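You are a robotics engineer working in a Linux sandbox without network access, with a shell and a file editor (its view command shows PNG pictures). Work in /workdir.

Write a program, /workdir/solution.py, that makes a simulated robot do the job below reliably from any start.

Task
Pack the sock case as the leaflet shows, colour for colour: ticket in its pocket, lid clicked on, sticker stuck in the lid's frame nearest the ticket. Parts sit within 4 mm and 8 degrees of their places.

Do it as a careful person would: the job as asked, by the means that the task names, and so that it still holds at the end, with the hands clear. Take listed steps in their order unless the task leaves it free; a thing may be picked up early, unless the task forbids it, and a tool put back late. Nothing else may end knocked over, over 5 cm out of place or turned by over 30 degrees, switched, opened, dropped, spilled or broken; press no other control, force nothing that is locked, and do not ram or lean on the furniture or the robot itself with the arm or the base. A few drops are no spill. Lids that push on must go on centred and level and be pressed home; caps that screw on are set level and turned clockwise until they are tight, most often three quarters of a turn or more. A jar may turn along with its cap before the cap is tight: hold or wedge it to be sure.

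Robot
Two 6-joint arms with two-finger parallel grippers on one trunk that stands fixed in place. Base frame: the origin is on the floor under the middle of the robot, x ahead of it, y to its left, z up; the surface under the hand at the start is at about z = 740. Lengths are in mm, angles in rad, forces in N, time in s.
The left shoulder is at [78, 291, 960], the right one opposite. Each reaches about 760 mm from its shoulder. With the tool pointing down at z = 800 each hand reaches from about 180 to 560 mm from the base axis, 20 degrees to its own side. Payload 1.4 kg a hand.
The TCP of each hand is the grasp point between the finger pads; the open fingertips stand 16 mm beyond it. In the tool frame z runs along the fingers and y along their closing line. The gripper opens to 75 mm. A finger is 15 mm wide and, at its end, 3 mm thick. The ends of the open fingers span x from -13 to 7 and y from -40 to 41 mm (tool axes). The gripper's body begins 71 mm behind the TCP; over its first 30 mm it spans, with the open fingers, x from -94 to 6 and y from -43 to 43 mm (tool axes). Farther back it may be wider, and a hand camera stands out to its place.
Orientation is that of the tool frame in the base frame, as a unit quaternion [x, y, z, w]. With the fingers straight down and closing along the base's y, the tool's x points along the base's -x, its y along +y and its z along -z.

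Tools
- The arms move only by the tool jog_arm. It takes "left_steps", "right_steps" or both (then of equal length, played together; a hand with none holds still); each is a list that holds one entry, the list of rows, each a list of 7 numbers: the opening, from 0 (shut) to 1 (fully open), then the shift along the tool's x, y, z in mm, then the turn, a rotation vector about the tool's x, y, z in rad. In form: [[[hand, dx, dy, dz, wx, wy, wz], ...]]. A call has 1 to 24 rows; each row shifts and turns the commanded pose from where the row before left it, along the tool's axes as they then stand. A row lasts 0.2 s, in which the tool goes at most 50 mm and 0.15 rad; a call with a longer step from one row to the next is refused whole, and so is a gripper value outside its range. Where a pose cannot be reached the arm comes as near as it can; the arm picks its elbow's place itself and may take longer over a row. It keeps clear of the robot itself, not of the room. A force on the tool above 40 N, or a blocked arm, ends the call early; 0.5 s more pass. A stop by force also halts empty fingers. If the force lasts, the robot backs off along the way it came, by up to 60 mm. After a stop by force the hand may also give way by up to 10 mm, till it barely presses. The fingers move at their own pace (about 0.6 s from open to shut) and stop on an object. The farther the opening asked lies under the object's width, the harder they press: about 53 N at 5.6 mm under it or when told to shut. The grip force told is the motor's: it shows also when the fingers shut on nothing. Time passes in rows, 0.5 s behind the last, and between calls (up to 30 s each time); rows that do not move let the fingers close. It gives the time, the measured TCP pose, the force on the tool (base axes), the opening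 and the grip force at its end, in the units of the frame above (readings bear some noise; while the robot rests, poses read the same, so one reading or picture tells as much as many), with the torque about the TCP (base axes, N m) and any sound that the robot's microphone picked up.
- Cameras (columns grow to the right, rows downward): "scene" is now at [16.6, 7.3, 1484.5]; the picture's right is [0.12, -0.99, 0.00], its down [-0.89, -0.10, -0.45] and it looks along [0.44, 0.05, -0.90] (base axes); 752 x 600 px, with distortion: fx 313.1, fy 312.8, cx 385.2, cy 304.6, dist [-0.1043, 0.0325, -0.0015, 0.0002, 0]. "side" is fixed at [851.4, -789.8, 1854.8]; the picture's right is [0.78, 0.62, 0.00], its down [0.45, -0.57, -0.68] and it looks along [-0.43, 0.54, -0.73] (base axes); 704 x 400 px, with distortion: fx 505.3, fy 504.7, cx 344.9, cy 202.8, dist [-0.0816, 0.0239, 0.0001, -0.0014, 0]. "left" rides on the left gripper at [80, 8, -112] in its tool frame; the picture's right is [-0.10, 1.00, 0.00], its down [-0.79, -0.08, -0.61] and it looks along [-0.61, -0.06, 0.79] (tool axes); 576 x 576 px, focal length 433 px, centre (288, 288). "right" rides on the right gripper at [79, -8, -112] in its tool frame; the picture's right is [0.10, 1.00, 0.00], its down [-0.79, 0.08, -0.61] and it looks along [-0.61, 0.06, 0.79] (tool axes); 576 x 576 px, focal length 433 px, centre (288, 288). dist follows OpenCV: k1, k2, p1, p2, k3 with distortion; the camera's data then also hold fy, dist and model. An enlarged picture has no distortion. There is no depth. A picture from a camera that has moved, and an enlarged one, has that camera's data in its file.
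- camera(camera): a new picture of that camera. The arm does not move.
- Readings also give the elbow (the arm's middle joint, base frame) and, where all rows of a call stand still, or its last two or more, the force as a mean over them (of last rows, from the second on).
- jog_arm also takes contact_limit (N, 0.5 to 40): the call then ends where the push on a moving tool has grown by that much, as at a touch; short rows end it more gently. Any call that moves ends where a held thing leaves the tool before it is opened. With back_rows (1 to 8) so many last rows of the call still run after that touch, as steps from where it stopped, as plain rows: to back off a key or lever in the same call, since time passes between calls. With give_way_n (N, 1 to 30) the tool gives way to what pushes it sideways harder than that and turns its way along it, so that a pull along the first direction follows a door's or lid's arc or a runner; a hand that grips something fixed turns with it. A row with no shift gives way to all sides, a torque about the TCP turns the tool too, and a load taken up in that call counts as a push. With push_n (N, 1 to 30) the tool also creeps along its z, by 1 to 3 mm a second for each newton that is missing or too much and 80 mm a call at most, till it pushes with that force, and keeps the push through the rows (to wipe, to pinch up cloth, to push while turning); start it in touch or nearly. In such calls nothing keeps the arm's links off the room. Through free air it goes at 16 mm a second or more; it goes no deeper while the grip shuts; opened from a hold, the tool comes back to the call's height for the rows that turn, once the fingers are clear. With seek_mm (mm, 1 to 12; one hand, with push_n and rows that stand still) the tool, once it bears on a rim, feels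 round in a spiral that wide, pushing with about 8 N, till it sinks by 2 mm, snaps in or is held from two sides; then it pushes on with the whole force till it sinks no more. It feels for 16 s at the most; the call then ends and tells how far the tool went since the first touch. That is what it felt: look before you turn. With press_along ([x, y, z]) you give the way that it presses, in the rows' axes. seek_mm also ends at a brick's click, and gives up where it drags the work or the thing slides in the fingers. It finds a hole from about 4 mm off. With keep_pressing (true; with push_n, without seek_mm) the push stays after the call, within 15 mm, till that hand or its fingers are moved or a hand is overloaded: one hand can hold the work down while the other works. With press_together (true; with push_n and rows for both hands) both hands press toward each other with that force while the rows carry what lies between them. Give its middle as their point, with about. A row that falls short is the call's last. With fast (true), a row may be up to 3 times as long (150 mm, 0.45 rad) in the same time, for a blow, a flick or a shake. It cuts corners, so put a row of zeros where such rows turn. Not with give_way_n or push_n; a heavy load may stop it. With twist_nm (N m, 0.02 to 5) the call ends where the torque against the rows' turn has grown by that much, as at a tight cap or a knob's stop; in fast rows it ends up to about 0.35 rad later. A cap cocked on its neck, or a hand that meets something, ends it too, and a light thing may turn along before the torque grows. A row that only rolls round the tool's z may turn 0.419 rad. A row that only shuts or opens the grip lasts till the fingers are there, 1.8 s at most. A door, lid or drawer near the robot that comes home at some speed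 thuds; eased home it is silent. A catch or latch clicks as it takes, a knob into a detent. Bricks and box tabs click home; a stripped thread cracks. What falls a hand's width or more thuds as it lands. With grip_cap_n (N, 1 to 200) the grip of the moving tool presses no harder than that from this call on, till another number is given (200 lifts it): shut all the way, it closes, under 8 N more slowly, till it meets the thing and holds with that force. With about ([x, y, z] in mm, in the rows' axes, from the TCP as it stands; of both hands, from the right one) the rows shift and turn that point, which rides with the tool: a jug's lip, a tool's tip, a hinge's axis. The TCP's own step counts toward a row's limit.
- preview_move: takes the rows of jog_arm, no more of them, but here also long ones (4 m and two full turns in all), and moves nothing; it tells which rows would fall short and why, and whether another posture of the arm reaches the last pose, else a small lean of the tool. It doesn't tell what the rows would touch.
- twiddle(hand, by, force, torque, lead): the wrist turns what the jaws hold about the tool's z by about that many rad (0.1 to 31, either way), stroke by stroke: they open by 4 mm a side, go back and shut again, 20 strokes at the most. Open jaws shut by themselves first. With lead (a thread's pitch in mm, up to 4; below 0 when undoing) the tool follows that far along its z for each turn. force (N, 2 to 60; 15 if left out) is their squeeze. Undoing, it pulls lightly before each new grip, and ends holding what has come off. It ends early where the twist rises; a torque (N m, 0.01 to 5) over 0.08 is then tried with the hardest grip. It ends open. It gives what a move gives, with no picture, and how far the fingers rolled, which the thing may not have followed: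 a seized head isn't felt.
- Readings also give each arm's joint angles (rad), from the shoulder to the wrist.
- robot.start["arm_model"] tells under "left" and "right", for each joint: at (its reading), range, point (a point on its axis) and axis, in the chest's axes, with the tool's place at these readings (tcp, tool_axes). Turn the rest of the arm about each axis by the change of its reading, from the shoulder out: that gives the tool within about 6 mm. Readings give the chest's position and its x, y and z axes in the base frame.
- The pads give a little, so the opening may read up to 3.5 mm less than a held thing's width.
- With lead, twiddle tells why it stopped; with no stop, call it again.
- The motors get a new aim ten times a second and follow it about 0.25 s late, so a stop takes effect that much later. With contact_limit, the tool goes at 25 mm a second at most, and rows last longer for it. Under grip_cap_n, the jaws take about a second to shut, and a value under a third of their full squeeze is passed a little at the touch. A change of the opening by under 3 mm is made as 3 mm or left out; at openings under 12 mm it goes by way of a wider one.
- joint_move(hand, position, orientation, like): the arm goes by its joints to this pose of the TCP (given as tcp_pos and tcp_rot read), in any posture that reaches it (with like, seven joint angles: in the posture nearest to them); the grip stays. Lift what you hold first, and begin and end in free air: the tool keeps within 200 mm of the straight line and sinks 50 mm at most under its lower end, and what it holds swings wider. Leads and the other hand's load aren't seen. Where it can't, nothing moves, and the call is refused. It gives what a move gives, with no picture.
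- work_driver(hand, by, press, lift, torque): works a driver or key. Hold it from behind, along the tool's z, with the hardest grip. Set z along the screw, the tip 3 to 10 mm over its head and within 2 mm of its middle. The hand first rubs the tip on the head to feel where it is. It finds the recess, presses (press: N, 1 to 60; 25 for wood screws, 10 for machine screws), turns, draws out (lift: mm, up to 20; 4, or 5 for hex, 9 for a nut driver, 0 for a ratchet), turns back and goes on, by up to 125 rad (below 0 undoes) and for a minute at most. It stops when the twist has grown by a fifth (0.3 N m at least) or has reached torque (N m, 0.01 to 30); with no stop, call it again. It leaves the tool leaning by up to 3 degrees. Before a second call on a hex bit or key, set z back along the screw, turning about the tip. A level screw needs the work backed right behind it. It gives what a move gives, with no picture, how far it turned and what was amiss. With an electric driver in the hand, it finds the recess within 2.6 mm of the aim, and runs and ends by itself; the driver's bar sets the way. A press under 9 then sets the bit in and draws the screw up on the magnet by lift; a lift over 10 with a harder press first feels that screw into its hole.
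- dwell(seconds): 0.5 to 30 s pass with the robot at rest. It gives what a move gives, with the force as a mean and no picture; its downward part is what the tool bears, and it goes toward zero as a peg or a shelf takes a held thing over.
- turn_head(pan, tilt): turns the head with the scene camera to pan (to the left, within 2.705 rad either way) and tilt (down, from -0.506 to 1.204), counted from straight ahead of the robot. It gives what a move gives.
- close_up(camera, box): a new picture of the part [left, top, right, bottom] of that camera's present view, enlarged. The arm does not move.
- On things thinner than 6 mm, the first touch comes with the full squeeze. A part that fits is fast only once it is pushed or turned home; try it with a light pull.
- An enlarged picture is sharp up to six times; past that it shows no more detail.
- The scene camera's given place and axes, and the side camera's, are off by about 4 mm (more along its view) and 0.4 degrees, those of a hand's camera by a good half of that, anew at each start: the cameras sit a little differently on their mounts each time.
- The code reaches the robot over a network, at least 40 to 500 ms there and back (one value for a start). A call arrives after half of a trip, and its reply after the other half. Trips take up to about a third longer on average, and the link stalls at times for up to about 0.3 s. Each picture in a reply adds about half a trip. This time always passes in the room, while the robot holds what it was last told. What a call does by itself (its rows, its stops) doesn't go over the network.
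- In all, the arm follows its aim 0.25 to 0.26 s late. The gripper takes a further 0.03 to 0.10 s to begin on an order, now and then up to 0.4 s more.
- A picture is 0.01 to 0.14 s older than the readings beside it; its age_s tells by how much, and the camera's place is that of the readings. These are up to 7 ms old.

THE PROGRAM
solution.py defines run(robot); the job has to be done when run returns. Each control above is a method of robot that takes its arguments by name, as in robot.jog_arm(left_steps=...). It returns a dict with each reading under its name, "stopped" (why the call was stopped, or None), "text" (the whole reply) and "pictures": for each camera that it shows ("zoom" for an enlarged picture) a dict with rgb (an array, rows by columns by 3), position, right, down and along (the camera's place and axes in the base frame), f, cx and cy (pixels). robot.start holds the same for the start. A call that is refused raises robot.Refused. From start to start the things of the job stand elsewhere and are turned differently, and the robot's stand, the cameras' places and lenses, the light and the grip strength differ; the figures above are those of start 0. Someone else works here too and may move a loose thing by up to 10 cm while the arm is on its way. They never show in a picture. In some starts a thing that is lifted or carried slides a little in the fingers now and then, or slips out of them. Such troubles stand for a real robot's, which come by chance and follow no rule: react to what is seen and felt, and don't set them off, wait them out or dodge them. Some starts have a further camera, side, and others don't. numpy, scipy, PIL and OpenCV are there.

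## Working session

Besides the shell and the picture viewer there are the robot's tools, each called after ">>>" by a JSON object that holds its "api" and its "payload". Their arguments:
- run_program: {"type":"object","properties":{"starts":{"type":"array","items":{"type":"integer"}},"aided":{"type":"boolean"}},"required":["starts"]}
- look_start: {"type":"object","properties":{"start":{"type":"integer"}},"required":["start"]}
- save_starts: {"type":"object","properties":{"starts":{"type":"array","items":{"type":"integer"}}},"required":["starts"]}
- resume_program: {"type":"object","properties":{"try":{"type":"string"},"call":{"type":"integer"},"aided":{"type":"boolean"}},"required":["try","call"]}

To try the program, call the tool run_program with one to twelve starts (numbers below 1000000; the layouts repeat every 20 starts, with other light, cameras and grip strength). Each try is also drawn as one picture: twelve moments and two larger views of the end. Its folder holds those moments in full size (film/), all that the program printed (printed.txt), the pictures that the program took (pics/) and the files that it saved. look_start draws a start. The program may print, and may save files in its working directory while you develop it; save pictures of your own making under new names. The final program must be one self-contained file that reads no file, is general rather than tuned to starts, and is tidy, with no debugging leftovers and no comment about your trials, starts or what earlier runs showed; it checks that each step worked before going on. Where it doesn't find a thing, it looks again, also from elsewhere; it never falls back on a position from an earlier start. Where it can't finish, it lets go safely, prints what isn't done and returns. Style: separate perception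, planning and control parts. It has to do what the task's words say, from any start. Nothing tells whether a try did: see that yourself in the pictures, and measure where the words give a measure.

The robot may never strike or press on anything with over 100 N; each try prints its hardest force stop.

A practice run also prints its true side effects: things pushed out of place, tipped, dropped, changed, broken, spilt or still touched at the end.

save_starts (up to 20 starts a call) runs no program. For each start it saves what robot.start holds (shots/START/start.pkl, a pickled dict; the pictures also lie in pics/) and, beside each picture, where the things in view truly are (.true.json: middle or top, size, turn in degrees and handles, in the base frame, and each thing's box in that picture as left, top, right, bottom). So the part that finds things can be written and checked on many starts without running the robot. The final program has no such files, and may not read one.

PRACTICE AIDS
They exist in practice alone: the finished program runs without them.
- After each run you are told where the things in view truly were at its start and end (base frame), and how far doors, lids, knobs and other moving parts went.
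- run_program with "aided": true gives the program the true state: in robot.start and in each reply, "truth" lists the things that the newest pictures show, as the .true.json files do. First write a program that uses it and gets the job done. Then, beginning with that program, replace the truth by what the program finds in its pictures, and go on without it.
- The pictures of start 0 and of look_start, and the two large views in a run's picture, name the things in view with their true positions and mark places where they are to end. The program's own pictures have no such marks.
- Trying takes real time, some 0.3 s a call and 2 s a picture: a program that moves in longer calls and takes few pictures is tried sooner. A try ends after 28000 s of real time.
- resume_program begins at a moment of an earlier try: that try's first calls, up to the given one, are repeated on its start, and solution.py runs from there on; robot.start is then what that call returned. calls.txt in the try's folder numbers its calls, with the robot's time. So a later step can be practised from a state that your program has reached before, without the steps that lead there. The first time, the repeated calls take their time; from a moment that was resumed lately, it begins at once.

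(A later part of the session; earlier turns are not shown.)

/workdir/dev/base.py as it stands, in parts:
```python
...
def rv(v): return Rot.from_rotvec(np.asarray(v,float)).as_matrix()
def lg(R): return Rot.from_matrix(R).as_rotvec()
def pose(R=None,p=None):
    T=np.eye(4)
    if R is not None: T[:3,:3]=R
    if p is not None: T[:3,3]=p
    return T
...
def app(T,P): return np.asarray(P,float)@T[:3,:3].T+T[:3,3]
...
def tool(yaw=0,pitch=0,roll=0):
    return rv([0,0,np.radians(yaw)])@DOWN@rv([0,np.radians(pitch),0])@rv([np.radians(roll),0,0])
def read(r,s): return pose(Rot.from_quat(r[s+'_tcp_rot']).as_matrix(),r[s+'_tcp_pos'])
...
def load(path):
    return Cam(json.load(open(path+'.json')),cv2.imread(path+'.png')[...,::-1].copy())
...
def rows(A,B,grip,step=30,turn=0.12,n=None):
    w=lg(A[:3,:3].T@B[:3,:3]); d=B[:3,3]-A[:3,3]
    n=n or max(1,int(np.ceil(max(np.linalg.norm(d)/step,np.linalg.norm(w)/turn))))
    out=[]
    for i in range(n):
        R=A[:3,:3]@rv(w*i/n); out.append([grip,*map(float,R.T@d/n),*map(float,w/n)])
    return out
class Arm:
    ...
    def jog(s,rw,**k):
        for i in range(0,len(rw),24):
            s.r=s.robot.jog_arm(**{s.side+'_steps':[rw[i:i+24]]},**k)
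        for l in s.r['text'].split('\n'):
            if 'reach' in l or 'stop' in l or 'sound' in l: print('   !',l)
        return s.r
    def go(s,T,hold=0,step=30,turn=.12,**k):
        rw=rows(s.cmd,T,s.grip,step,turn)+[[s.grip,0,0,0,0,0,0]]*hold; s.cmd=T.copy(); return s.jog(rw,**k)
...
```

```bash
cd /workdir; cat >> dev/base.py <<'EOF'
class Kin:
    J=[0,1,3,4,5,6]
    def __init__(s,start,side):
        m=start['arm_model'][side]; J=s.J
        s.at=np.array(m['at'])[J]; s.pt=np.array(m['point'])[J]+[0,0,960.]; s.ax=np.array(m['axis'])[J]; s.ax/=np.linalg.norm(s.ax,axis=1)[:,None]
        s.lim=np.array(m['range'])[J]
        u,_,v=np.linalg.svd(np.array(m['tool_axes']).T); s.T0=pose(u@v,np.array(m['tcp'])+[0,0,960.])
    def fk(s,q,jac=False):
        T=np.eye(4); A=[];P=[]
        for a,p,d in zip(s.ax,s.pt,q-s.at):
            A.append(T[:3,:3]@a);P.append(app(T,p))
            R=rv(a*d); T=T@pose(R,p-R@p)
        T=T@s.T0
        if not jac: return T
        A=np.array(A); return T,np.vstack([np.cross(A,T[:3,3]-np.array(P)).T,A.T])
    def ik(s,T,q):
        q=np.array(q,float)
        for i in range(60):
            M,J=s.fk(q,True); e=np.r_[T[:3,3]-M[:3,3],300*lg(T[:3,:3]@M[:3,:3].T)]; J[3:]*=300
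            if np.abs(e).max()<1e-3: break
            d=np.linalg.solve(J.T@J+4*np.eye(6),J.T@e); q+=d*min(1,.3/np.abs(d).max())
        return q
EOF
python3 -c "
import sys,re; sys.path.insert(0,'dev')
from base import *
S=pickle.load(open('shots/0/start.pkl','rb')); K=Kin(S,'right')
np.set_printoptions(precision=3)
for l in open('runs/003_start0/printed.txt').read().split('\n')[:60]:
    g=re.findall(r'\[([^\]]*)\]',l)
    if len(g)<4: continue
    p,e,f,q=[np.array(x.replace(',',' ').split(),float) for x in g]; q=q[K.J]
    c=np.round(p-e[:3]); qc=K.ik(pose(tool(90),c),q)
    print(l[:7],c,np.round(K.fk(q)[:3,3]-p,1),np.round(1000*(qc-q)),f)
ims=[cv2.imread(f) for f in sorted(__import__('glob').glob('runs/003_start0/pics/0[1-9]*_right.png'))]
cv2.imwrite('view/a.png',np.hstack(ims[:3]))
"
```

```text
go 5.8  [420. -30. 900.] [-0.1 -0.1  0.1] [ -4.  17. -11.   7.  -5. -20.] [-7.4 -5.9 -1.9]
zero 6. [420. -30. 900.] [-0.2 -0.1  0.1] [ -4.  17. -11.   7.  -5. -13.] [-5.  -4.  -0.7]
zero 8. [420. -30. 900.] [-0.2 -0.1  0.1] [ -4.  17. -11.   7.  -5. -13.] [-5.5 -3.9 -0.6]
zero 9. [420. -30. 900.] [-0.3 -0.1  0.1] [ -4.  17. -11.   7.  -5. -13.] [-5.7 -4.1 -0.7]
ax0 1 1 [421. -30. 900.] [-0.2 -0.  -0.5] [ -5.  19. -13.   7.  -5. -14.] [-8.5 -7.3 -1.2]
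ax0 1 1 [422. -30. 900.] [ 0.4 -0.2  0.1] [ -5.  24. -18.   9.  -5. -11.] [-3.7 -2.4  0.3]
ax0 1 1 [423. -30. 900.] [-0.4 -0.1 -0.3] [ -4.  25. -25.   9.  -5. -12.] [-8.9 -7.1 -3.1]
ax0 1 1 [424. -30. 900.] [-0.1 -0.1  0.1] [ -4.  24. -20.   8.  -5. -13.] [-8.7 -6.4 -2.4]
ax0 1 1 [425. -30. 900.] [-0.   0.2  0.1] [ -6.  26. -25.  12.  -5. -12.] [-7.9 -6.6 -2.6]
ax0 1 1 [426. -30. 900.] [-0.4  0.4 -0.2] [ -7.  24. -19.   9.  -5. -14.] [-9.4 -6.2 -2.3]
ax0 1 1 [427. -30. 900.] [0.4 0.6 0.1] [ -4.  21. -11.  14.  -5. -11.] [-9.1 -6.8 -3.3]
ax0 1 1 [428. -30. 900.] [-0.2 -0.4 -0.1] [ -4.  21. -13.  18.  -5. -12.] [-9.7 -6.4 -3.3]
ax0 -1  [427. -30. 900.] [-0.1  0.  -0.4] [ -2.  12.   4.  12.  -5. -10.] [-3.  -1.8 -0.6]
ax0 -1  [426. -30. 900.] [ 0.3  0.2 -0.4] [ -1.   4.  18.   7.  -5. -10.] [1.3 2.2 1.3]
ax0 -1  [425. -30. 900.] [-0.1 -0.2 -0.3] [ 0. -2. 23.  1. -5. -8.] [2.4 1.4 1.8]
ax0 -1  [424. -30. 900.] [-0.2 -0.1 -0.4] [-0. -9. 22. -6. -5. -7.] [3.9 4.7 1.7]
ax0 -1  [423. -30. 900.] [ 0.3 -0.1  0.1] [  1. -15.  15. -10.  -5.  -6.] [5.6 4.3 3. ]
ax0 -1  [422. -30. 900.] [-0.3  0.3  0. ] [  0. -22.  13. -12.  -5.  -4.] [7.1 5.6 0.3]
ax0 -1  [421. -30. 900.] [-0.2 -0.2 -0.6] [  2. -29.  15. -15.  -5.  -3.] [8.3 6.5 1.1]
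ax0 -1  [420. -30. 900.] [-0.6  0.4 -0.3] [  1. -34.  21. -16.  -5.  -2.] [8.4 6.7 2. ]
ax1 1 2 [420. -29. 900.] [-0.1  0.1 -0.5] [  3. -27.   9. -10.  -5.   0.] [ 2.9  2.1 -1.2]
ax1 1 2 [420. -28. 900.] [-0.1  0.  -0.6] [  4. -23.   1.  -7.  -5.   2.] [ 2.7  2.2 -0.3]
ax1 1 3 [420. -27. 900.] [-0.1 -0.1 -0.3] [  6. -17. -10.  -3.  -5.   3.] [-1.5 -3.3 -3. ]
ax1 1 3 [420. -26. 900.] [-0.4  0.  -0.4] [  6. -12. -18.   1.  -5.   3.] [-3.1 -4.  -2.3]
ax1 1 3 [420. -25. 900.] [0.6 0.  0.4] [  6.  -6. -20.   7.  -5.   4.] [-4.1 -4.6 -2.5]
ax1 1 3 [420. -24. 900.] [-0.1 -0.1 -0.5] [ 6.  0. -9.  6. -5.  6.] [-5.4 -5.8 -2.4]
ax1 1 3 [420. -23. 900.] [-0.3  0.  -0.4] [  5.   5. -15.   8.  -5.   7.] [-6.5 -5.8 -2.4]
ax1 1 3 [420. -22. 900.] [ 0.3 -0.1  0.2] [  7.  12. -10.  12.  -5.   9.] [-7.4 -6.1 -2. ]
ax1 -1  [420. -23. 900.] [-0.4 -0.4 -0.7] [ 4.  5. -1.  6. -5.  7.] [-6.  -6.2 -1.5]
ax1 -1  [420. -24. 900.] [ 0.3 -0.   0. ] [ 4. -1. 14.  2. -5.  6.] [ 0.1 -1.   1.2]
ax1 -1  [420. -25. 900.] [-0.1 -0.1 -0.5] [ 2. -8. 18. -4. -5.  4.] [4.4 3.6 1.5]
ax1 -1  [420. -26. 900.] [-0.1  0.2  0.3] [  0. -10.  24.  -8.  -5.   3.] [2.2 1.2 2.1]
ax1 -1  [420. -27. 900.] [-0.1 -0.4 -0.7] [  1. -17.  26. -12.  -5.   1.] [5.5 3.6 1.6]
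ax1 -1  [420. -28. 900.] [-0.2 -0.3  0.1] [ -1. -21.  20. -16.  -5.  -0.] [5.9 6.1 2. ]
ax1 -1  [420. -29. 900.] [-0.  -0.7 -0.2] [ -0. -27.  14. -15.  -5.  -2.] [6.6 6.6 0.6]
ax1 -1  [420. -30. 900.] [-0.1  0.  -0.4] [ -2. -32.  19. -16.  -5.  -2.] [7.3 7.5 0.5]
ax2 1 4 [420. -30. 901.] [-0.   0.1 -0.3] [ -2. -31.  14. -11.  -5.  -2.] [6.9 6.  0.5]
ax2 1 4 [420. -30. 902.] [ 0.   0.2 -0. ] [ -2. -29.   7.  -7.  -5.  -2.] [ 3.9  4.5 -0.1]
ax2 1 4 [420. -30. 903.] [-0.1  0.  -0.1] [ -2. -28.   3.  -4.  -5.  -2.] [ 4.3  4.4 -0.3]
ax2 1 4 [420. -30. 904.] [ 0.3 -0.3  0.3] [  0. -26.  -5.   2.  -5.  -2.] [-0.3  0.3 -2.2]
ax2 1 5 [420. -30. 905.] [-0.   0.5 -0. ] [ -2. -25. -10.   5.  -5.  -2.] [-2.4 -2.5 -2.9]
ax2 1 5 [420. -30. 906.] [-0.2  0.1 -0.4] [ -2. -25. -14.   8.  -5.  -2.] [-2.  -1.6 -2.4]
ax2 1 5 [420. -30. 907.] [-0.4 -0.3 -0.2] [ -2. -23. -17.   8.  -5.  -2.] [-2.4 -3.1 -2.8]
ax2 1 5 [420. -30. 908.] [-0.1 -0.  -0. ] [ -2. -23. -21.  12.  -5.  -2.] [-2.3 -2.1 -2.6]
ax2 -1  [420. -30. 907.] [-0.1 -0.1 -0.2] [ -2. -23. -15.   7.  -5.  -2.] [-1.9 -1.6 -2.3]
ax2 -1  [420. -30. 906.] [ 0.   0.2 -0.1] [ -2. -24.  -8.   3.  -5.  -2.] [-0.7 -0.2 -2.1]
ax2 -1  [420. -30. 905.] [-0.1  0.1 -0.2] [ -2. -24.  -3.  -2.  -5.  -2.] [ 1.   0.3 -1.6]
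ax2 -1  [420. -30. 904.] [0. 0. 0.] [ -2. -25.   3.  -6.  -5.  -2.] [ 2.5  1.3 -0.6]
ax2 -1  [420. -30. 903.] [-0.1 -0.4  0. ] [  0. -26.  10. -11.  -5.  -2.] [5.3 6.5 1.4]
ax2 -1  [420. -30. 902.] [ 0.  -0.5  0.2] [  0. -27.  12. -12.  -5.  -2.] [7.1 6.6 1.3]
ax2 -1  [420. -30. 901.] [ 0.2 -0.4  0.1] [  0. -27.  16. -14.  -5.  -2.] [6.2 6.4 2. ]
ax2 -1  [420. -30. 900.] [-0.1  0.2 -0.5] [ -2. -30.  15. -12.  -5.  -2.] [8.3 7.6 1.6]
up 64.4 [420. -30. 940.] [-0.4 -0.2 -0.4] [  -2.   44. -116.  190.   -5.   -2.] [-3.9 -3.2 -3.8]
down 65 [420. -30. 900.] [-0.2 -0.1  0.2] [ -2. -21. -46.  16.  -5.  -4.] [ 6.6  6.5 -0.1]
up 67.1 [420. -30. 940.] [ 0.  -0.3 -0.4] [   0.   65. -146.  189.   -5.   -2.] [-5.9 -5.  -2.9]
down 68 [420. -30. 900.] [ 0.1 -0.5 -0.1] [  0. -11. -53.  19.  -5.  -2.] [6.5 6.6 0.7]
up 69.7 [420. -30. 940.] [-0.  -0.1  0.2] [   0.   67. -154.  185.   -5.   -2.] [-4.  -3.7 -2.5]
down 71 [420. -30. 900.] [ 0.1 -0.7 -0.4] [  0.  -7. -46.  16.  -5.  -2.] [6.2 5.5 0.9]
```

View /workdir/view/a.png

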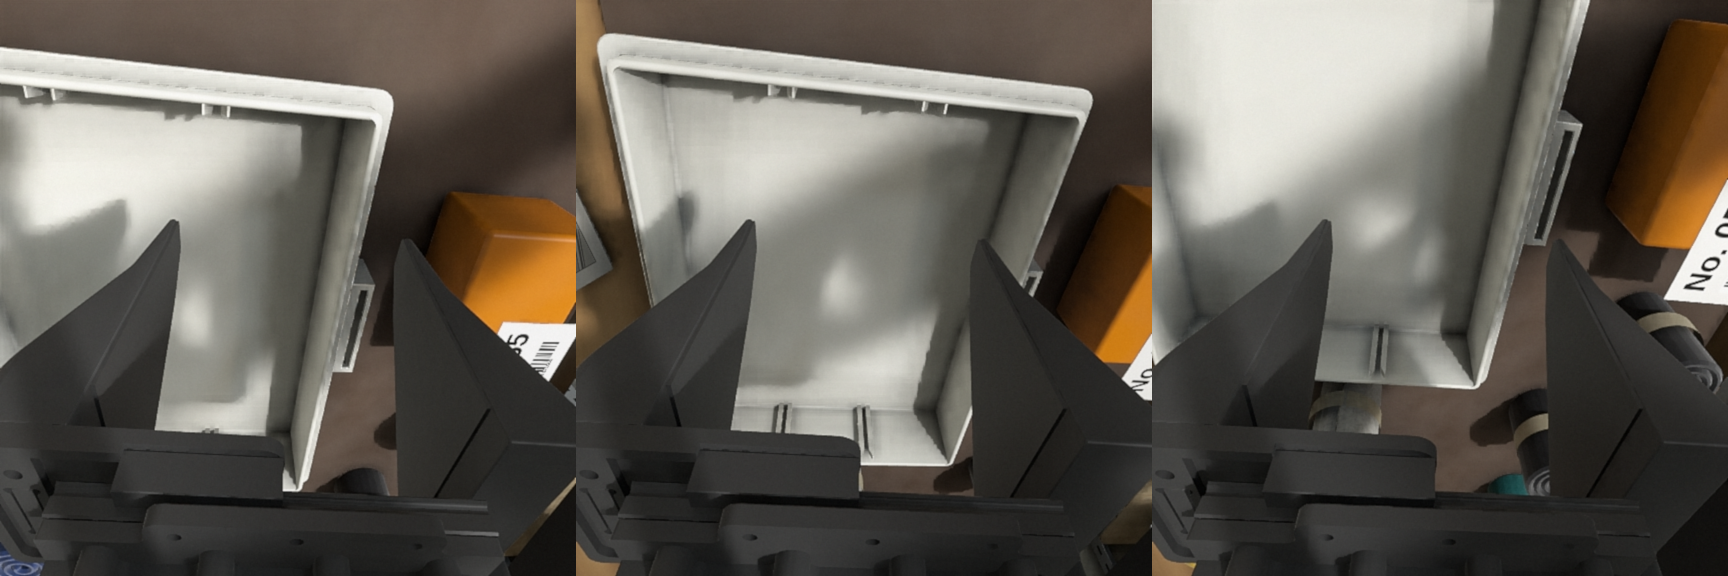

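```bash
cd /workdir/dev; cat >> base.py <<'EOF'
def qfit(K,r,side):
    q0=np.array(r[side+'_joint angles'])[K.J]; q=q0.copy(); p=np.array(r[side+'_tcp_pos']); el=np.array(r[side+'_elbow'])
    for i in range(2):
        T,J=K.fk(q,True)
        A=np.vstack([J[:3]/0.1,np.eye(6)/0.0006]); b=np.r_[(p-T[:3,3])/0.1,(q0-q)/0.0006]
        q=q+np.linalg.lstsq(A,b,rcond=None)[0]
    return q
EOF
cat > e2.py <<'EOF'
def run(robot):
    L=Arm(robot,'left');R=Arm(robot,'right'); K=Kin(robot.start,'right')
    L.go(pose(tool(),[330,330,980]))
    T=pose(tool(90),[370,-120,870]); R.go(T,hold=2)
    print(robot.preview_move(right_steps=[[[1,0,0,-300,0,0,0]]])['text'])
    q0=K.ik(T,qfit(K,R.r,'right')); rng=np.random.default_rng(0)
    D=np.array([6,28,23,14,10,11])*1e-3
    log=[]
    for mode in range(4):
      for i in range(70):
        q=qfit(K,R.r,'right')
        sg=np.where(np.abs(q-q0)>0.02,np.sign(q0-q),rng.choice([-1,1],6))
        a=sg*(D*0.5+rng.uniform(0,1,6)*(D*0.7+0.018))
        A=K.fk(q); B=K.fk(q+a)
        if mode==0: rw=rows(R.cmd,A,1,n=1)+rows(A,B,1,n=1)+rows(B,A,1,n=1)
        if mode==1: rw=rows(R.cmd,A,1,n=1)+rows(A,B,1,n=1)+rows(B,B,1,n=2)+rows(B,A,1,n=1)
        if mode==2: rw=rows(R.cmd,A,1,n=1)+rows(A,B,1,n=5)+rows(B,B,1,n=2)+rows(B,A,1,n=1)
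        if mode==3:
            a=sg*rng.uniform(0,.012,6); rw=[]; C=R.cmd
            for k,amp in enumerate(np.linspace(1.25,0.45,17)):
                B=K.fk(q+a+D*amp*(-1)**k); rw+=rows(C,B,1,n=1); C=B
            A=K.fk(q+a); rw+=rows(C,A,1,n=1)
        R.cmd=A; R.jog(rw); q1=qfit(K,R.r,'right')
        log.append((mode,q,a,q1-q,R.r['right_ft_force'],R.r['time_s']))
    pickle.dump(log,open('log.pkl','wb'))
EOF
cat base.py e2.py > ../solution.py
cat > plot.py <<'EOF'
import numpy as np, cv2
def scatter(xs,ys,xl,yl,title='',size=(300,260),grid=10,cols=None,gy=None):
    im=np.full((size[1],size[0],3),255,np.uint8); gy=gy or grid
    X=lambda x:int((x-xl[0])/(xl[1]-xl[0])*size[0]); Y=lambda y:int(size[1]-(y-yl[0])/(yl[1]-yl[0])*size[1])
    for g in np.arange(np.ceil(xl[0]/grid)*grid,xl[1],grid): cv2.line(im,(X(g),0),(X(g),size[1]),(150,)*3 if g==0 else (225,)*3)
    for g in np.arange(np.ceil(yl[0]/gy)*gy,yl[1],gy): cv2.line(im,(0,Y(g)),(size[0],Y(g)),(150,)*3 if g==0 else (225,)*3)
    for i,(x,y) in enumerate(zip(xs,ys)): cv2.circle(im,(X(x),Y(y)),2,(200,0,0) if cols is None else cols[i],-1)
    cv2.putText(im,title,(4,14),0,.45,(0,0,0)); cv2.rectangle(im,(0,0),(size[0]-1,size[1]-1),(0,0,0)); return im
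EOF
```

```text
(no output)
```

>>> {"api": "run_program", "payload": {"starts": [0]}}

```text
start 0: the program crashed; ended at 440 s after 214 calls; force stops 0; side effects: none; picture: runs/004_start0/film.png
truly, at the start (base frame, mm): long divider middle [346.0, -310.0, 774.0], turned -90.0 degrees; long divider middle [321.0, -310.0, 774.0], turned -90.0 degrees; short divider middle [296.0, -310.0, 774.0], turned -90.0 degrees; short divider middle [271.0, -310.0, 774.0], turned -90.0 degrees; short divider middle [246.0, -310.0, 774.0], turned -90.0 degrees; pink ticket middle [221.0, -310.0, 786.0], turned -90.0 degrees; teal rolled face cloth middle [297.0, 288.0, 782.0], turned -4.0 degrees; white rolled face cloth middle [447.0, 164.0, 782.0], turned -164.0 degrees; white rolled face cloth middle [499.0, 368.0, 782.0], turned 179.0 degrees; teal rolled face cloth middle [321.0, 367.0, 782.0], turned -179.0 degrees; red sock roll middle [415.0, 246.0, 782.0], turned 98.0 degrees; yellow sock roll middle [540.0, 285.0, 782.0], turned 10.0 degrees; red sock roll middle [415.0, 410.0, 782.0], turned -168.0 degrees; yellow sock roll middle [415.0, 328.0, 782.0], turned -121.0 degrees; black sock roll middle [258.0, 81.0, 782.0], turned 27.0 degrees; black sock roll middle [302.0, 176.0, 782.0], turned -7.0 degrees
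truly, at the end (base frame, mm): long divider middle [346.0, -310.0, 774.0], turned -90.0 degrees; long divider middle [321.0, -310.0, 774.0], turned -90.0 degrees; short divider middle [296.0, -310.0, 774.0], turned -90.0 degrees; short divider middle [271.0, -310.0, 774.0], turned -90.0 degrees; short divider middle [246.0, -310.0, 774.0], turned -90.0 degrees; pink ticket middle [221.0, -310.0, 786.0], turned -90.0 degrees; teal rolled face cloth middle [297.0, 288.0, 782.0], turned -4.0 degrees; white rolled face cloth middle [447.0, 164.0, 782.0], turned -164.0 degrees; white rolled face cloth middle [499.0, 368.0, 782.0], turned 179.0 degrees; teal rolled face cloth middle [321.0, 367.0, 782.0], turned -179.0 degrees; red sock roll middle [415.0, 246.0, 782.0], turned 98.0 degrees; yellow sock roll middle [540.0, 285.0, 782.0], turned 10.0 degrees; red sock roll middle [415.0, 410.0, 782.0], turned -168.0 degrees; yellow sock roll middle [415.0, 328.0, 782.0], turned -121.0 degrees; black sock roll middle [258.0, 81.0, 782.0], turned 27.0 degrees; black sock roll middle [302.0, 176.0, 782.0], turned -7.0 degrees
right hand would fall short: row 1 (row 1: joint 4 at its end (1 is at the shoulder); short by 161.0 mm and 0.0 rad; no clear posture reaches the last pose from here)
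Traceback (most recent call last):
  File "solution.py", line 109, in run
    R.cmd=A; R.jog(rw); q1=qfit(K,R.r,'right')
             ~~~~~^^^^
  File "solution.py", line 48, in jog
    s.r=s.robot.jog_arm(**{s.side+'_steps':[rw[i:i+24]]},**k)
        ~~~~~~~~~~~~~~~^^^^^^^^^^^^^^^^^^^^^^^^^^^^^^^^^^^^^^
Refused: row 2 steps farther than a row can; nothing moved
```

```bash
cd /workdir; d=$(ls -d runs/*|tail -1); ls $d; head -20 $d/printed.txt; python3 -c "
import sys; sys.path.insert(0,'dev')
from base import *; from plot import *
log=pickle.load(open('$d/log.pkl','rb'))
R=[]
for m in range(4):
    a=np.array([l[2] for l in log if l[0]==m])*1e3; d=np.array([l[3] for l in log if l[0]==m])*1e3
    R.append(np.hstack([scatter(a[:,j],d[:,j],(-55,55),(-35,35),f'mode{m} j{j+1}') for j in range(6)]))
cv2.imwrite('view/a.png',np.vstack(R))
"
```

```text
calls.txt
film
film.png
pics
printed.txt
solution.py
right hand would fall short: row 1 (row 1: joint 4 at its end (1 is at the shoulder); short by 161.0 mm and 0.0 rad; no clear posture reaches the last pose from here)
Traceback (most recent call last):
  File "solution.py", line 109, in run
    R.cmd=A; R.jog(rw); q1=qfit(K,R.r,'right')
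             ~~~~~^^^^
  File "solution.py", line 48, in jog
    s.r=s.robot.jog_arm(**{s.side+'_steps':[rw[i:i+24]]},**k)
        ~~~~~~~~~~~~~~~^^^^^^^^^^^^^^^^^^^^^^^^^^^^^^^^^^^^^^
Refused: row 2 steps farther than a row can; nothing movedTraceback (most recent call last):
  File "<string>", line 4, in <module>
    log=pickle.load(open('runs/004_start0/log.pkl','rb'))
                    ~~~~^^^^^^^^^^^^^^^^^^^^^^^^^^^^^^^^
FileNotFoundError: [Errno 2] No such file or directory: 'runs/004_start0/log.pkl'
```

View /workdir/view/a.png

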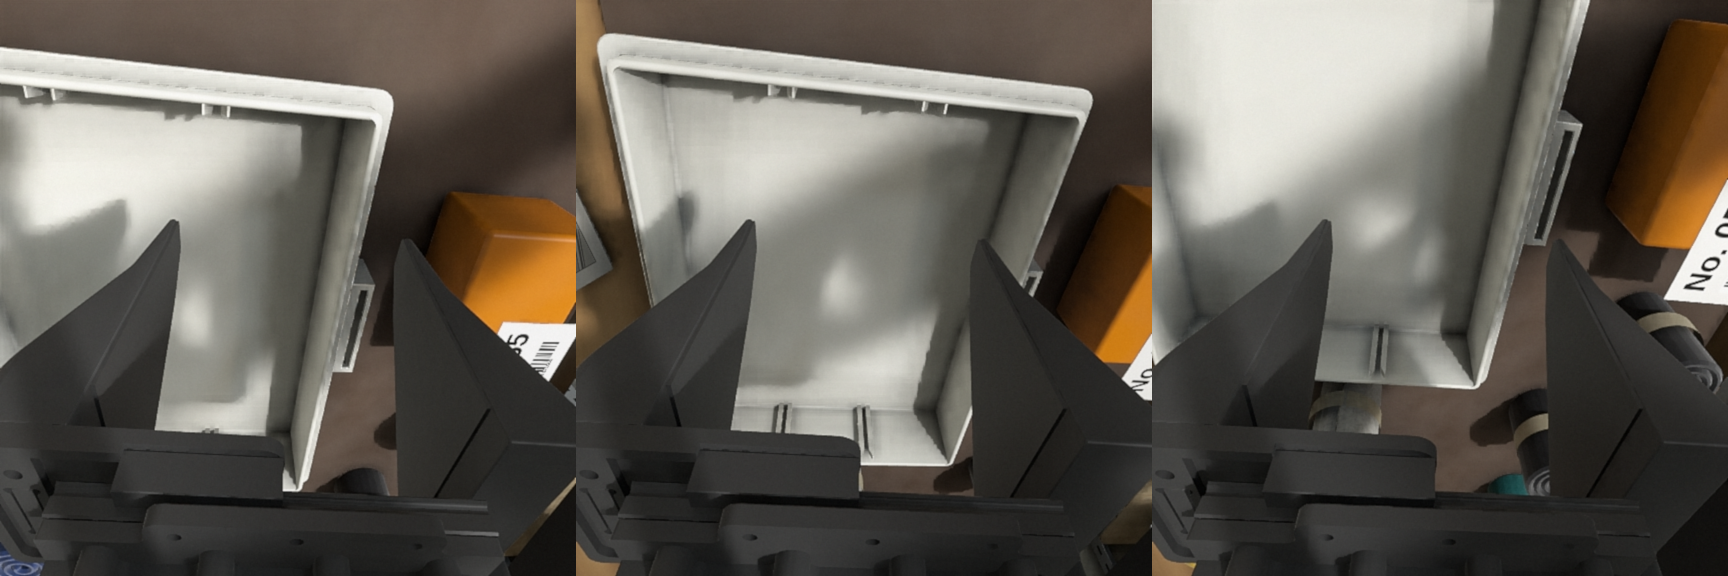

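```bash
cd /workdir/dev; python3 - <<'EOF'
s=open('e2.py').read()
s=s.replace("B=K.fk(q+a+D*amp*(-1)**k)","B=K.fk(q+a+D*[1,1,-1,1,1,1]*amp*(-1)**k)").replace("range(70)","range(50 if mode<3 else 20)").replace("    pickle.dump","      pickle.dump")
open('e2.py','w').write(s)
EOF
cat base.py e2.py > ../solution.py
```

```text
(no output)
```

>>> {"api": "run_program", "payload": {"starts": [0]}}

```text
start 0: the program ran to its end; ended at 407 s after 173 calls; force stops 0; side effects: none; picture: runs/005_start0/film.png
truly, at the start (base frame, mm): long divider middle [346.0, -310.0, 774.0], turned -90.0 degrees; long divider middle [321.0, -310.0, 774.0], turned -90.0 degrees; short divider middle [296.0, -310.0, 774.0], turned -90.0 degrees; short divider middle [271.0, -310.0, 774.0], turned -90.0 degrees; short divider middle [246.0, -310.0, 774.0], turned -90.0 degrees; pink ticket middle [221.0, -310.0, 786.0], turned -90.0 degrees; teal rolled face cloth middle [297.0, 288.0, 782.0], turned -4.0 degrees; white rolled face cloth middle [447.0, 164.0, 782.0], turned -164.0 degrees; white rolled face cloth middle [499.0, 368.0, 782.0], turned 179.0 degrees; teal rolled face cloth middle [321.0, 367.0, 782.0], turned -179.0 degrees; red sock roll middle [415.0, 246.0, 782.0], turned 98.0 degrees; yellow sock roll middle [540.0, 285.0, 782.0], turned 10.0 degrees; red sock roll middle [415.0, 410.0, 782.0], turned -168.0 degrees; yellow sock roll middle [415.0, 328.0, 782.0], turned -121.0 degrees; black sock roll middle [258.0, 81.0, 782.0], turned 27.0 degrees; black sock roll middle [302.0, 176.0, 782.0], turned -7.0 degrees
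truly, at the end (base frame, mm): long divider middle [346.0, -310.0, 774.0], turned -90.0 degrees; long divider middle [321.0, -310.0, 774.0], turned -90.0 degrees; short divider middle [296.0, -310.0, 774.0], turned -90.0 degrees; short divider middle [271.0, -310.0, 774.0], turned -90.0 degrees; short divider middle [246.0, -310.0, 774.0], turned -90.0 degrees; pink ticket middle [221.0, -310.0, 786.0], turned -90.0 degrees; teal rolled face cloth middle [297.0, 288.0, 782.0], turned -4.0 degrees; white rolled face cloth middle [447.0, 164.0, 782.0], turned -164.0 degrees; white rolled face cloth middle [499.0, 368.0, 782.0], turned 179.0 degrees; teal rolled face cloth middle [321.0, 367.0, 782.0], turned -179.0 degrees; red sock roll middle [415.0, 246.0, 782.0], turned 98.0 degrees; yellow sock roll middle [540.0, 285.0, 782.0], turned 10.0 degrees; red sock roll middle [415.0, 410.0, 782.0], turned -168.0 degrees; yellow sock roll middle [415.0, 328.0, 782.0], turned -121.0 degrees; black sock roll middle [258.0, 81.0, 782.0], turned 27.0 degrees; black sock roll middle [302.0, 176.0, 782.0], turned -7.0 degrees
right hand would fall short: row 1 (row 1: joint 4 at its end (1 is at the shoulder); short by 161.0 mm and 0.0 rad; no clear posture reaches the last pose from here)
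```

```bash
cd /workdir; d=$(ls -d runs/*|tail -1); ls $d; head -20 $d/printed.txt; python3 -c "
import sys; sys.path.insert(0,'dev')
from base import *; from plot import *
log=pickle.load(open('$d/log.pkl','rb'))
R=[]
for m in range(4):
    a=np.array([l[2] for l in log if l[0]==m])*1e3; d=np.array([l[3] for l in log if l[0]==m])*1e3
    if len(a): R.append(np.hstack([scatter(a[:,j],d[:,j],(-55,55),(-35,35),f'mode{m} j{j+1}') for j in range(6)]))
cv2.imwrite('view/a.png',np.vstack(R))
"
```

```text
calls.txt
film
film.png
log.pkl
pics
printed.txt
solution.py
right hand would fall short: row 1 (row 1: joint 4 at its end (1 is at the shoulder); short by 161.0 mm and 0.0 rad; no clear posture reaches the last pose from here)
```

View /workdir/view/a.png

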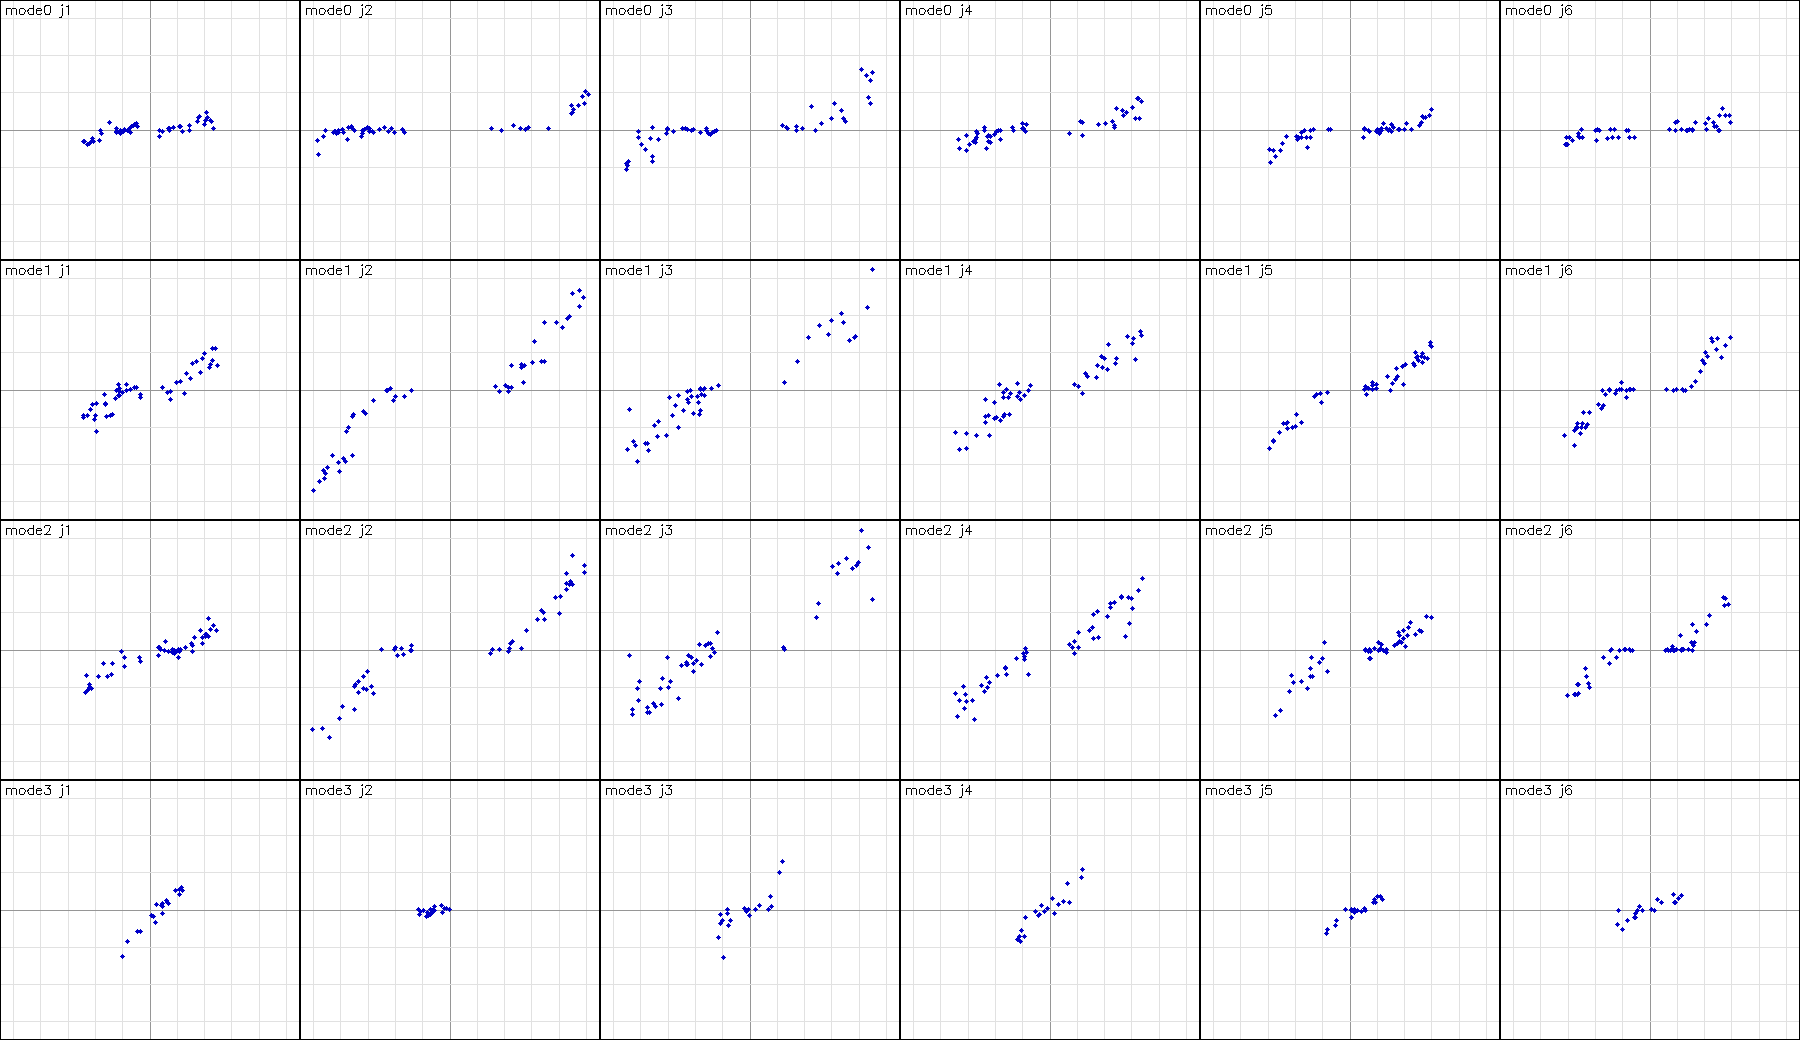

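```bash
cd /workdir; python3 -c "
import sys; sys.path.insert(0,'dev')
from base import *; from scipy.optimize import least_squares
log=pickle.load(open('runs/005_start0/log.pkl','rb'))
for m in (1,2):
    a=np.array([l[2] for l in log if l[0]==m])*1e3; d=np.array([l[3] for l in log if l[0]==m])*1e3
    dp=np.vstack([d[:1]*0,d[:-1]])
    for j in range(6):
        def f(x,full=True):
            o=np.delete(a,j,1)@x[3:8] if full else 0
            u=a[:,j]+o; return x[2]*(np.maximum(u-x[0],0)+np.minimum(u+x[1],0))+(x[8]*dp[:,j] if full else 0)-d[:,j]
        r0=least_squares(f,[10,10,1]+[0]*6,args=(False,)); r=least_squares(f,r0.x)
        print(m,j+1,r0.x[:3],round(r0.fun.std(),2),'|',r.x,round(r.fun.std(),2))
for l in log[100:120]: print(l[2]*1e3,l[3]*1e3,l[4])
"
```

```text
1 1 [7.4  9.17 0.56] 2.04 | [ 7.84  8.52  0.55 -0.02 -0.04  0.    0.01 -0.03  0.03] 1.92
1 2 [21.23 23.04  0.96] 2.72 | [21.57 23.06  0.97 -0.02 -0.   -0.   -0.01 -0.04  0.02] 2.62
1 3 [ 1.59 15.59  0.55] 3.49 | [ 2.39 16.7   0.57  0.02 -0.01 -0.02 -0.09  0.02 -0.02] 3.34
1 4 [ 8.31 10.19  0.59] 2.59 | [ 8.92 11.48  0.64 -0.01  0.04  0.01 -0.04 -0.06  0.06] 2.29
1 5 [11.97  7.6   0.65] 1.38 | [11.23  7.08  0.63 -0.03  0.03  0.02  0.   -0.    0.01] 1.18
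1 6 [11.66 14.39  0.87] 1.69 | [12.25 14.29  0.88 -0.03 -0.   -0.02  0.   -0.    0.01] 1.61
2 1 [11.25  2.28  0.46] 1.41 | [12.15  5.03  0.52  0.   -0.02 -0.03 -0.12 -0.01 -0.01] 1.21
2 2 [21.88 20.19  0.82] 2.22 | [22.55 20.83  0.86 -0.07 -0.03 -0.02 -0.03  0.03  0.01] 1.87
2 3 [ 1.87 16.41  0.6 ] 4.38 | [ 2.46 17.42  0.61  0.04 -0.04 -0.02 -0.09 -0.03 -0.03] 4.19
2 4 [5.   5.7  0.54] 2.76 | [ 7.46  7.16  0.59  0.01  0.08  0.01  0.07  0.07 -0.06] 2.22
2 5 [14.82  5.35  0.67] 1.84 | [14.04  5.99  0.66 -0.07  0.04  0.07  0.03  0.   -0.03] 1.28
2 6 [12.37 13.59  0.83] 1.44 | [11.89 12.49  0.79 -0.03  0.02 -0.03 -0.02  0.01 -0.03] 1.29
[-10.47  42.74  37.54  22.33  -9.34  15.43] [-0.37 17.84 22.   12.5   2.15  6.75] [-0.8, -0.8, -1.7]
[-23.18 -25.14 -26.13 -22.77 -13.87  17.23] [ -6.91   0.06 -13.05 -10.09  -7.06   5.  ] [2.9, 1.7, 0.6]
[  3.    32.14 -32.23  -9.59 -11.05 -26.16] [  0.71   8.15  -7.54  -1.    -3.28 -11.8 ] [4.2, 1.9, -0.3]
[  9.15  40.55  30.1  -19.23 -21.41   5.84] [-0.14 14.46 22.35 -6.98 -6.98 -0.  ] [0.3, 0.7, -1.5]
[ 18.68 -39.6  -37.68  -9.21   7.65  27.48] [  5.27 -15.24 -16.93  -2.45  -2.21  11.96] [0.9, 0.4, 2.1]
[-16.91 -16.89 -37.75  10.43 -22.03  15.84] [ -3.71  -1.32 -15.61   0.58 -11.12   1.11] [3.5, 1.1, 0.5]
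[  4.02 -50.25 -29.32  27.63  18.28 -26.57] [  0.19 -21.41  -8.59   3.72   3.96 -12.03] [-0.6, -0.5, 1.5]
[  6.83  44.97 -34.72 -33.13 -20.73  11.29] [ -0.45  25.38 -15.13 -13.64  -8.71   3.86] [5.1, 3.5, 0.0]
[ 10.6   38.64  43.39  26.04 -14.18  28.91] [ 0.08 14.12 27.55 14.38 -2.09 12.22] [-2.3, -1.2, -2.2]
[ -9.46  43.71 -20.87   9.05  22.08 -26.04] [-2.09 17.54 -5.75 -1.07  7.5  -9.24] [1.8, 1.3, -1.0]
[  3.48 -35.16 -40.72  -9.17 -14.58   9.74] [  0.36  -9.92 -13.66  -1.74  -7.19   0.07] [1.2, 1.1, 1.6]
[-14.02 -30.39  32.02 -30.63  12.28  12.38] [ -6.7   -5.68  20.59 -13.93  -0.07   0.03] [-3.3, -3.2, -1.4]
[ -3.92 -34.78 -17.77  -9.06  27.92  -9.32] [-1.99 -9.28 -3.82  0.35  9.02  0.05] [2.0, 2.3, 1.7]
[ 19.11 -35.18 -13.9   30.4  -15.45  15.59] [  3.44 -15.99   0.53  11.14 -10.39  -0.08] [-0.8, 0.6, 0.7]
[ 15.63 -33.5   32.41 -31.4  -17.61  15.24] [  1.14 -11.36  23.23 -15.79  -8.46   1.95] [-3.7, -1.5, -1.6]
[ 20.66 -30.59 -12.89 -12.23   7.27  14.07] [  4.29 -10.53  -0.63  -2.3   -0.11   0.12] [0.8, 0.6, 1.1]
[ 13.09  18.13 -21.6   21.2   17.43  11.76] [ 0.64  0.24 -1.95  8.89  1.67  0.03] [0.8, 1.2, 0.2]
[  8.89  49.42 -15.31 -28.38   5.5   11.57] [ -0.07  22.7    1.73 -13.73  -0.01  -0.11] [2.2, 3.0, -0.5]
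[-23.63  44.09 -25.01 -30.86  16.43   8.74] [-11.46  18.46  -4.26 -11.88   1.27  -0.02] [2.8, 1.0, -1.2]
[-22.24  33.51 -36.86  14.46  10.39 -27.3 ] [-10.04  10.74 -16.78   5.37   2.03 -11.95] [3.1, 1.8, 0.2]
```

```bash
cd /workdir/dev; cat > e3.py <<'EOF'
def run(robot):
    L=Arm(robot,'left');R=Arm(robot,'right'); K=Kin(robot.start,'right')
    L.go(pose(tool(),[330,330,980]))
    T=pose(tool(90),[370,-120,870]); R.go(T,hold=2)
    q0=K.ik(T,qfit(K,R.r,'right'))
    log=[]
    for j,st in enumerate([3,6,5,4,3]):
        for k in list(range(0,10))+list(range(8,-10,-1))+list(range(-8,5)):
            q=q0.copy(); q[j]+=k*st*1e-3; R.go(K.fk(q))
            log.append((j,q-q0,qfit(K,R.r,'right')-q0,R.r['right_ft_force'],R.r['right_torque'],R.r['time_s']))
    for i in range(4):
        r=robot.dwell(seconds=5); print((qfit(K,r,'right')-q0)*1e3, r['right_ft_force'])
    pickle.dump(log,open('log.pkl','wb'))
EOF
cat base.py e3.py > ../solution.py
```

```text
(no output)
```

>>> {"api": "run_program", "payload": {"starts": [0]}}

```text
start 0: the program ran to its end; ended at 260 s after 211 calls; force stops 0; side effects: none; picture: runs/006_start0/film.png
truly, at the start (base frame, mm): long divider middle [346.0, -310.0, 774.0], turned -90.0 degrees; long divider middle [321.0, -310.0, 774.0], turned -90.0 degrees; short divider middle [296.0, -310.0, 774.0], turned -90.0 degrees; short divider middle [271.0, -310.0, 774.0], turned -90.0 degrees; short divider middle [246.0, -310.0, 774.0], turned -90.0 degrees; pink ticket middle [221.0, -310.0, 786.0], turned -90.0 degrees; teal rolled face cloth middle [297.0, 288.0, 782.0], turned -4.0 degrees; white rolled face cloth middle [447.0, 164.0, 782.0], turned -164.0 degrees; white rolled face cloth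 middle [499.0, 368.0, 782.0], turned 179.0 degrees; teal rolled face cloth middle [321.0, 367.0, 782.0], turned -179.0 degrees; red sock roll middle [415.0, 246.0, 782.0], turned 98.0 degrees; yellow sock roll middle [540.0, 285.0, 782.0], turned 10.0 degrees; red sock roll middle [415.0, 410.0, 782.0], turned -168.0 degrees; yellow sock roll middle [415.0, 328.0, 782.0], turned -121.0 degrees; black sock roll middle [258.0, 81.0, 782.0], turned 27.0 degrees; black sock roll middle [302.0, 176.0, 782.0], turned -7.0 degrees
truly, at the end (base frame, mm): long divider middle [346.0, -310.0, 774.0], turned -90.0 degrees; long divider middle [321.0, -310.0, 774.0], turned -90.0 degrees; short divider middle [296.0, -310.0, 774.0], turned -90.0 degrees; short divider middle [271.0, -310.0, 774.0], turned -90.0 degrees; short divider middle [246.0, -310.0, 774.0], turned -90.0 degrees; pink ticket middle [221.0, -310.0, 786.0], turned -90.0 degrees; teal rolled face cloth middle [297.0, 288.0, 782.0], turned -4.0 degrees; white rolled face cloth middle [447.0, 164.0, 782.0], turned -164.0 degrees; white rolled face cloth middle [499.0, 368.0, 782.0], turned 179.0 degrees; teal rolled face cloth middle [321.0, 367.0, 782.0], turned -179.0 degrees; red sock roll middle [415.0, 246.0, 782.0], turned 98.0 degrees; yellow sock roll middle [540.0, 285.0, 782.0], turned 10.0 degrees; red sock roll middle [415.0, 410.0, 782.0], turned -168.0 degrees; yellow sock roll middle [415.0, 328.0, 782.0], turned -121.0 degrees; black sock roll middle [258.0, 81.0, 782.0], turned 27.0 degrees; black sock roll middle [302.0, 176.0, 782.0], turned -7.0 degrees
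[-3.33  3.88 -2.98 -0.79 -3.42  2.89] [-0.8, -0.9, 0.1]
[-3.44  3.92 -3.1  -0.93 -3.37  2.86] [-0.1, 0.4, -0.4]
[-3.49  3.01 -2.61 -1.2  -3.46  0.83] [-0.4, -0.6, 0.2]
[-3.76  3.03 -2.66 -1.26 -3.33  0.8 ] [0.5, 0.3, -0.6]
```

```bash
cd /workdir; d=$(ls -d runs/*|tail -1); python3 -c "
import sys; sys.path.insert(0,'dev')
from base import *; from plot import *
log=pickle.load(open('$d/log.pkl','rb'))
R=[]
for m in range(5):
    a=np.array([l[1] for l in log if l[0]==m])*1e3; d=np.array([l[2] for l in log if l[0]==m])*1e3
    cols=[(200,0,0)]*10+[(0,0,220)]*18+[(0,150,0)]*13
    R.append(np.hstack([scatter(a[:,m],d[:,j],(-58,58),(-45,45),f'cmd j{m+1} meas j{j+1}',cols=cols,size=(280,220)) for j in range(6)]))
cv2.imwrite('view/a.png',np.vstack(R))
"
```

```text
(no output)
```

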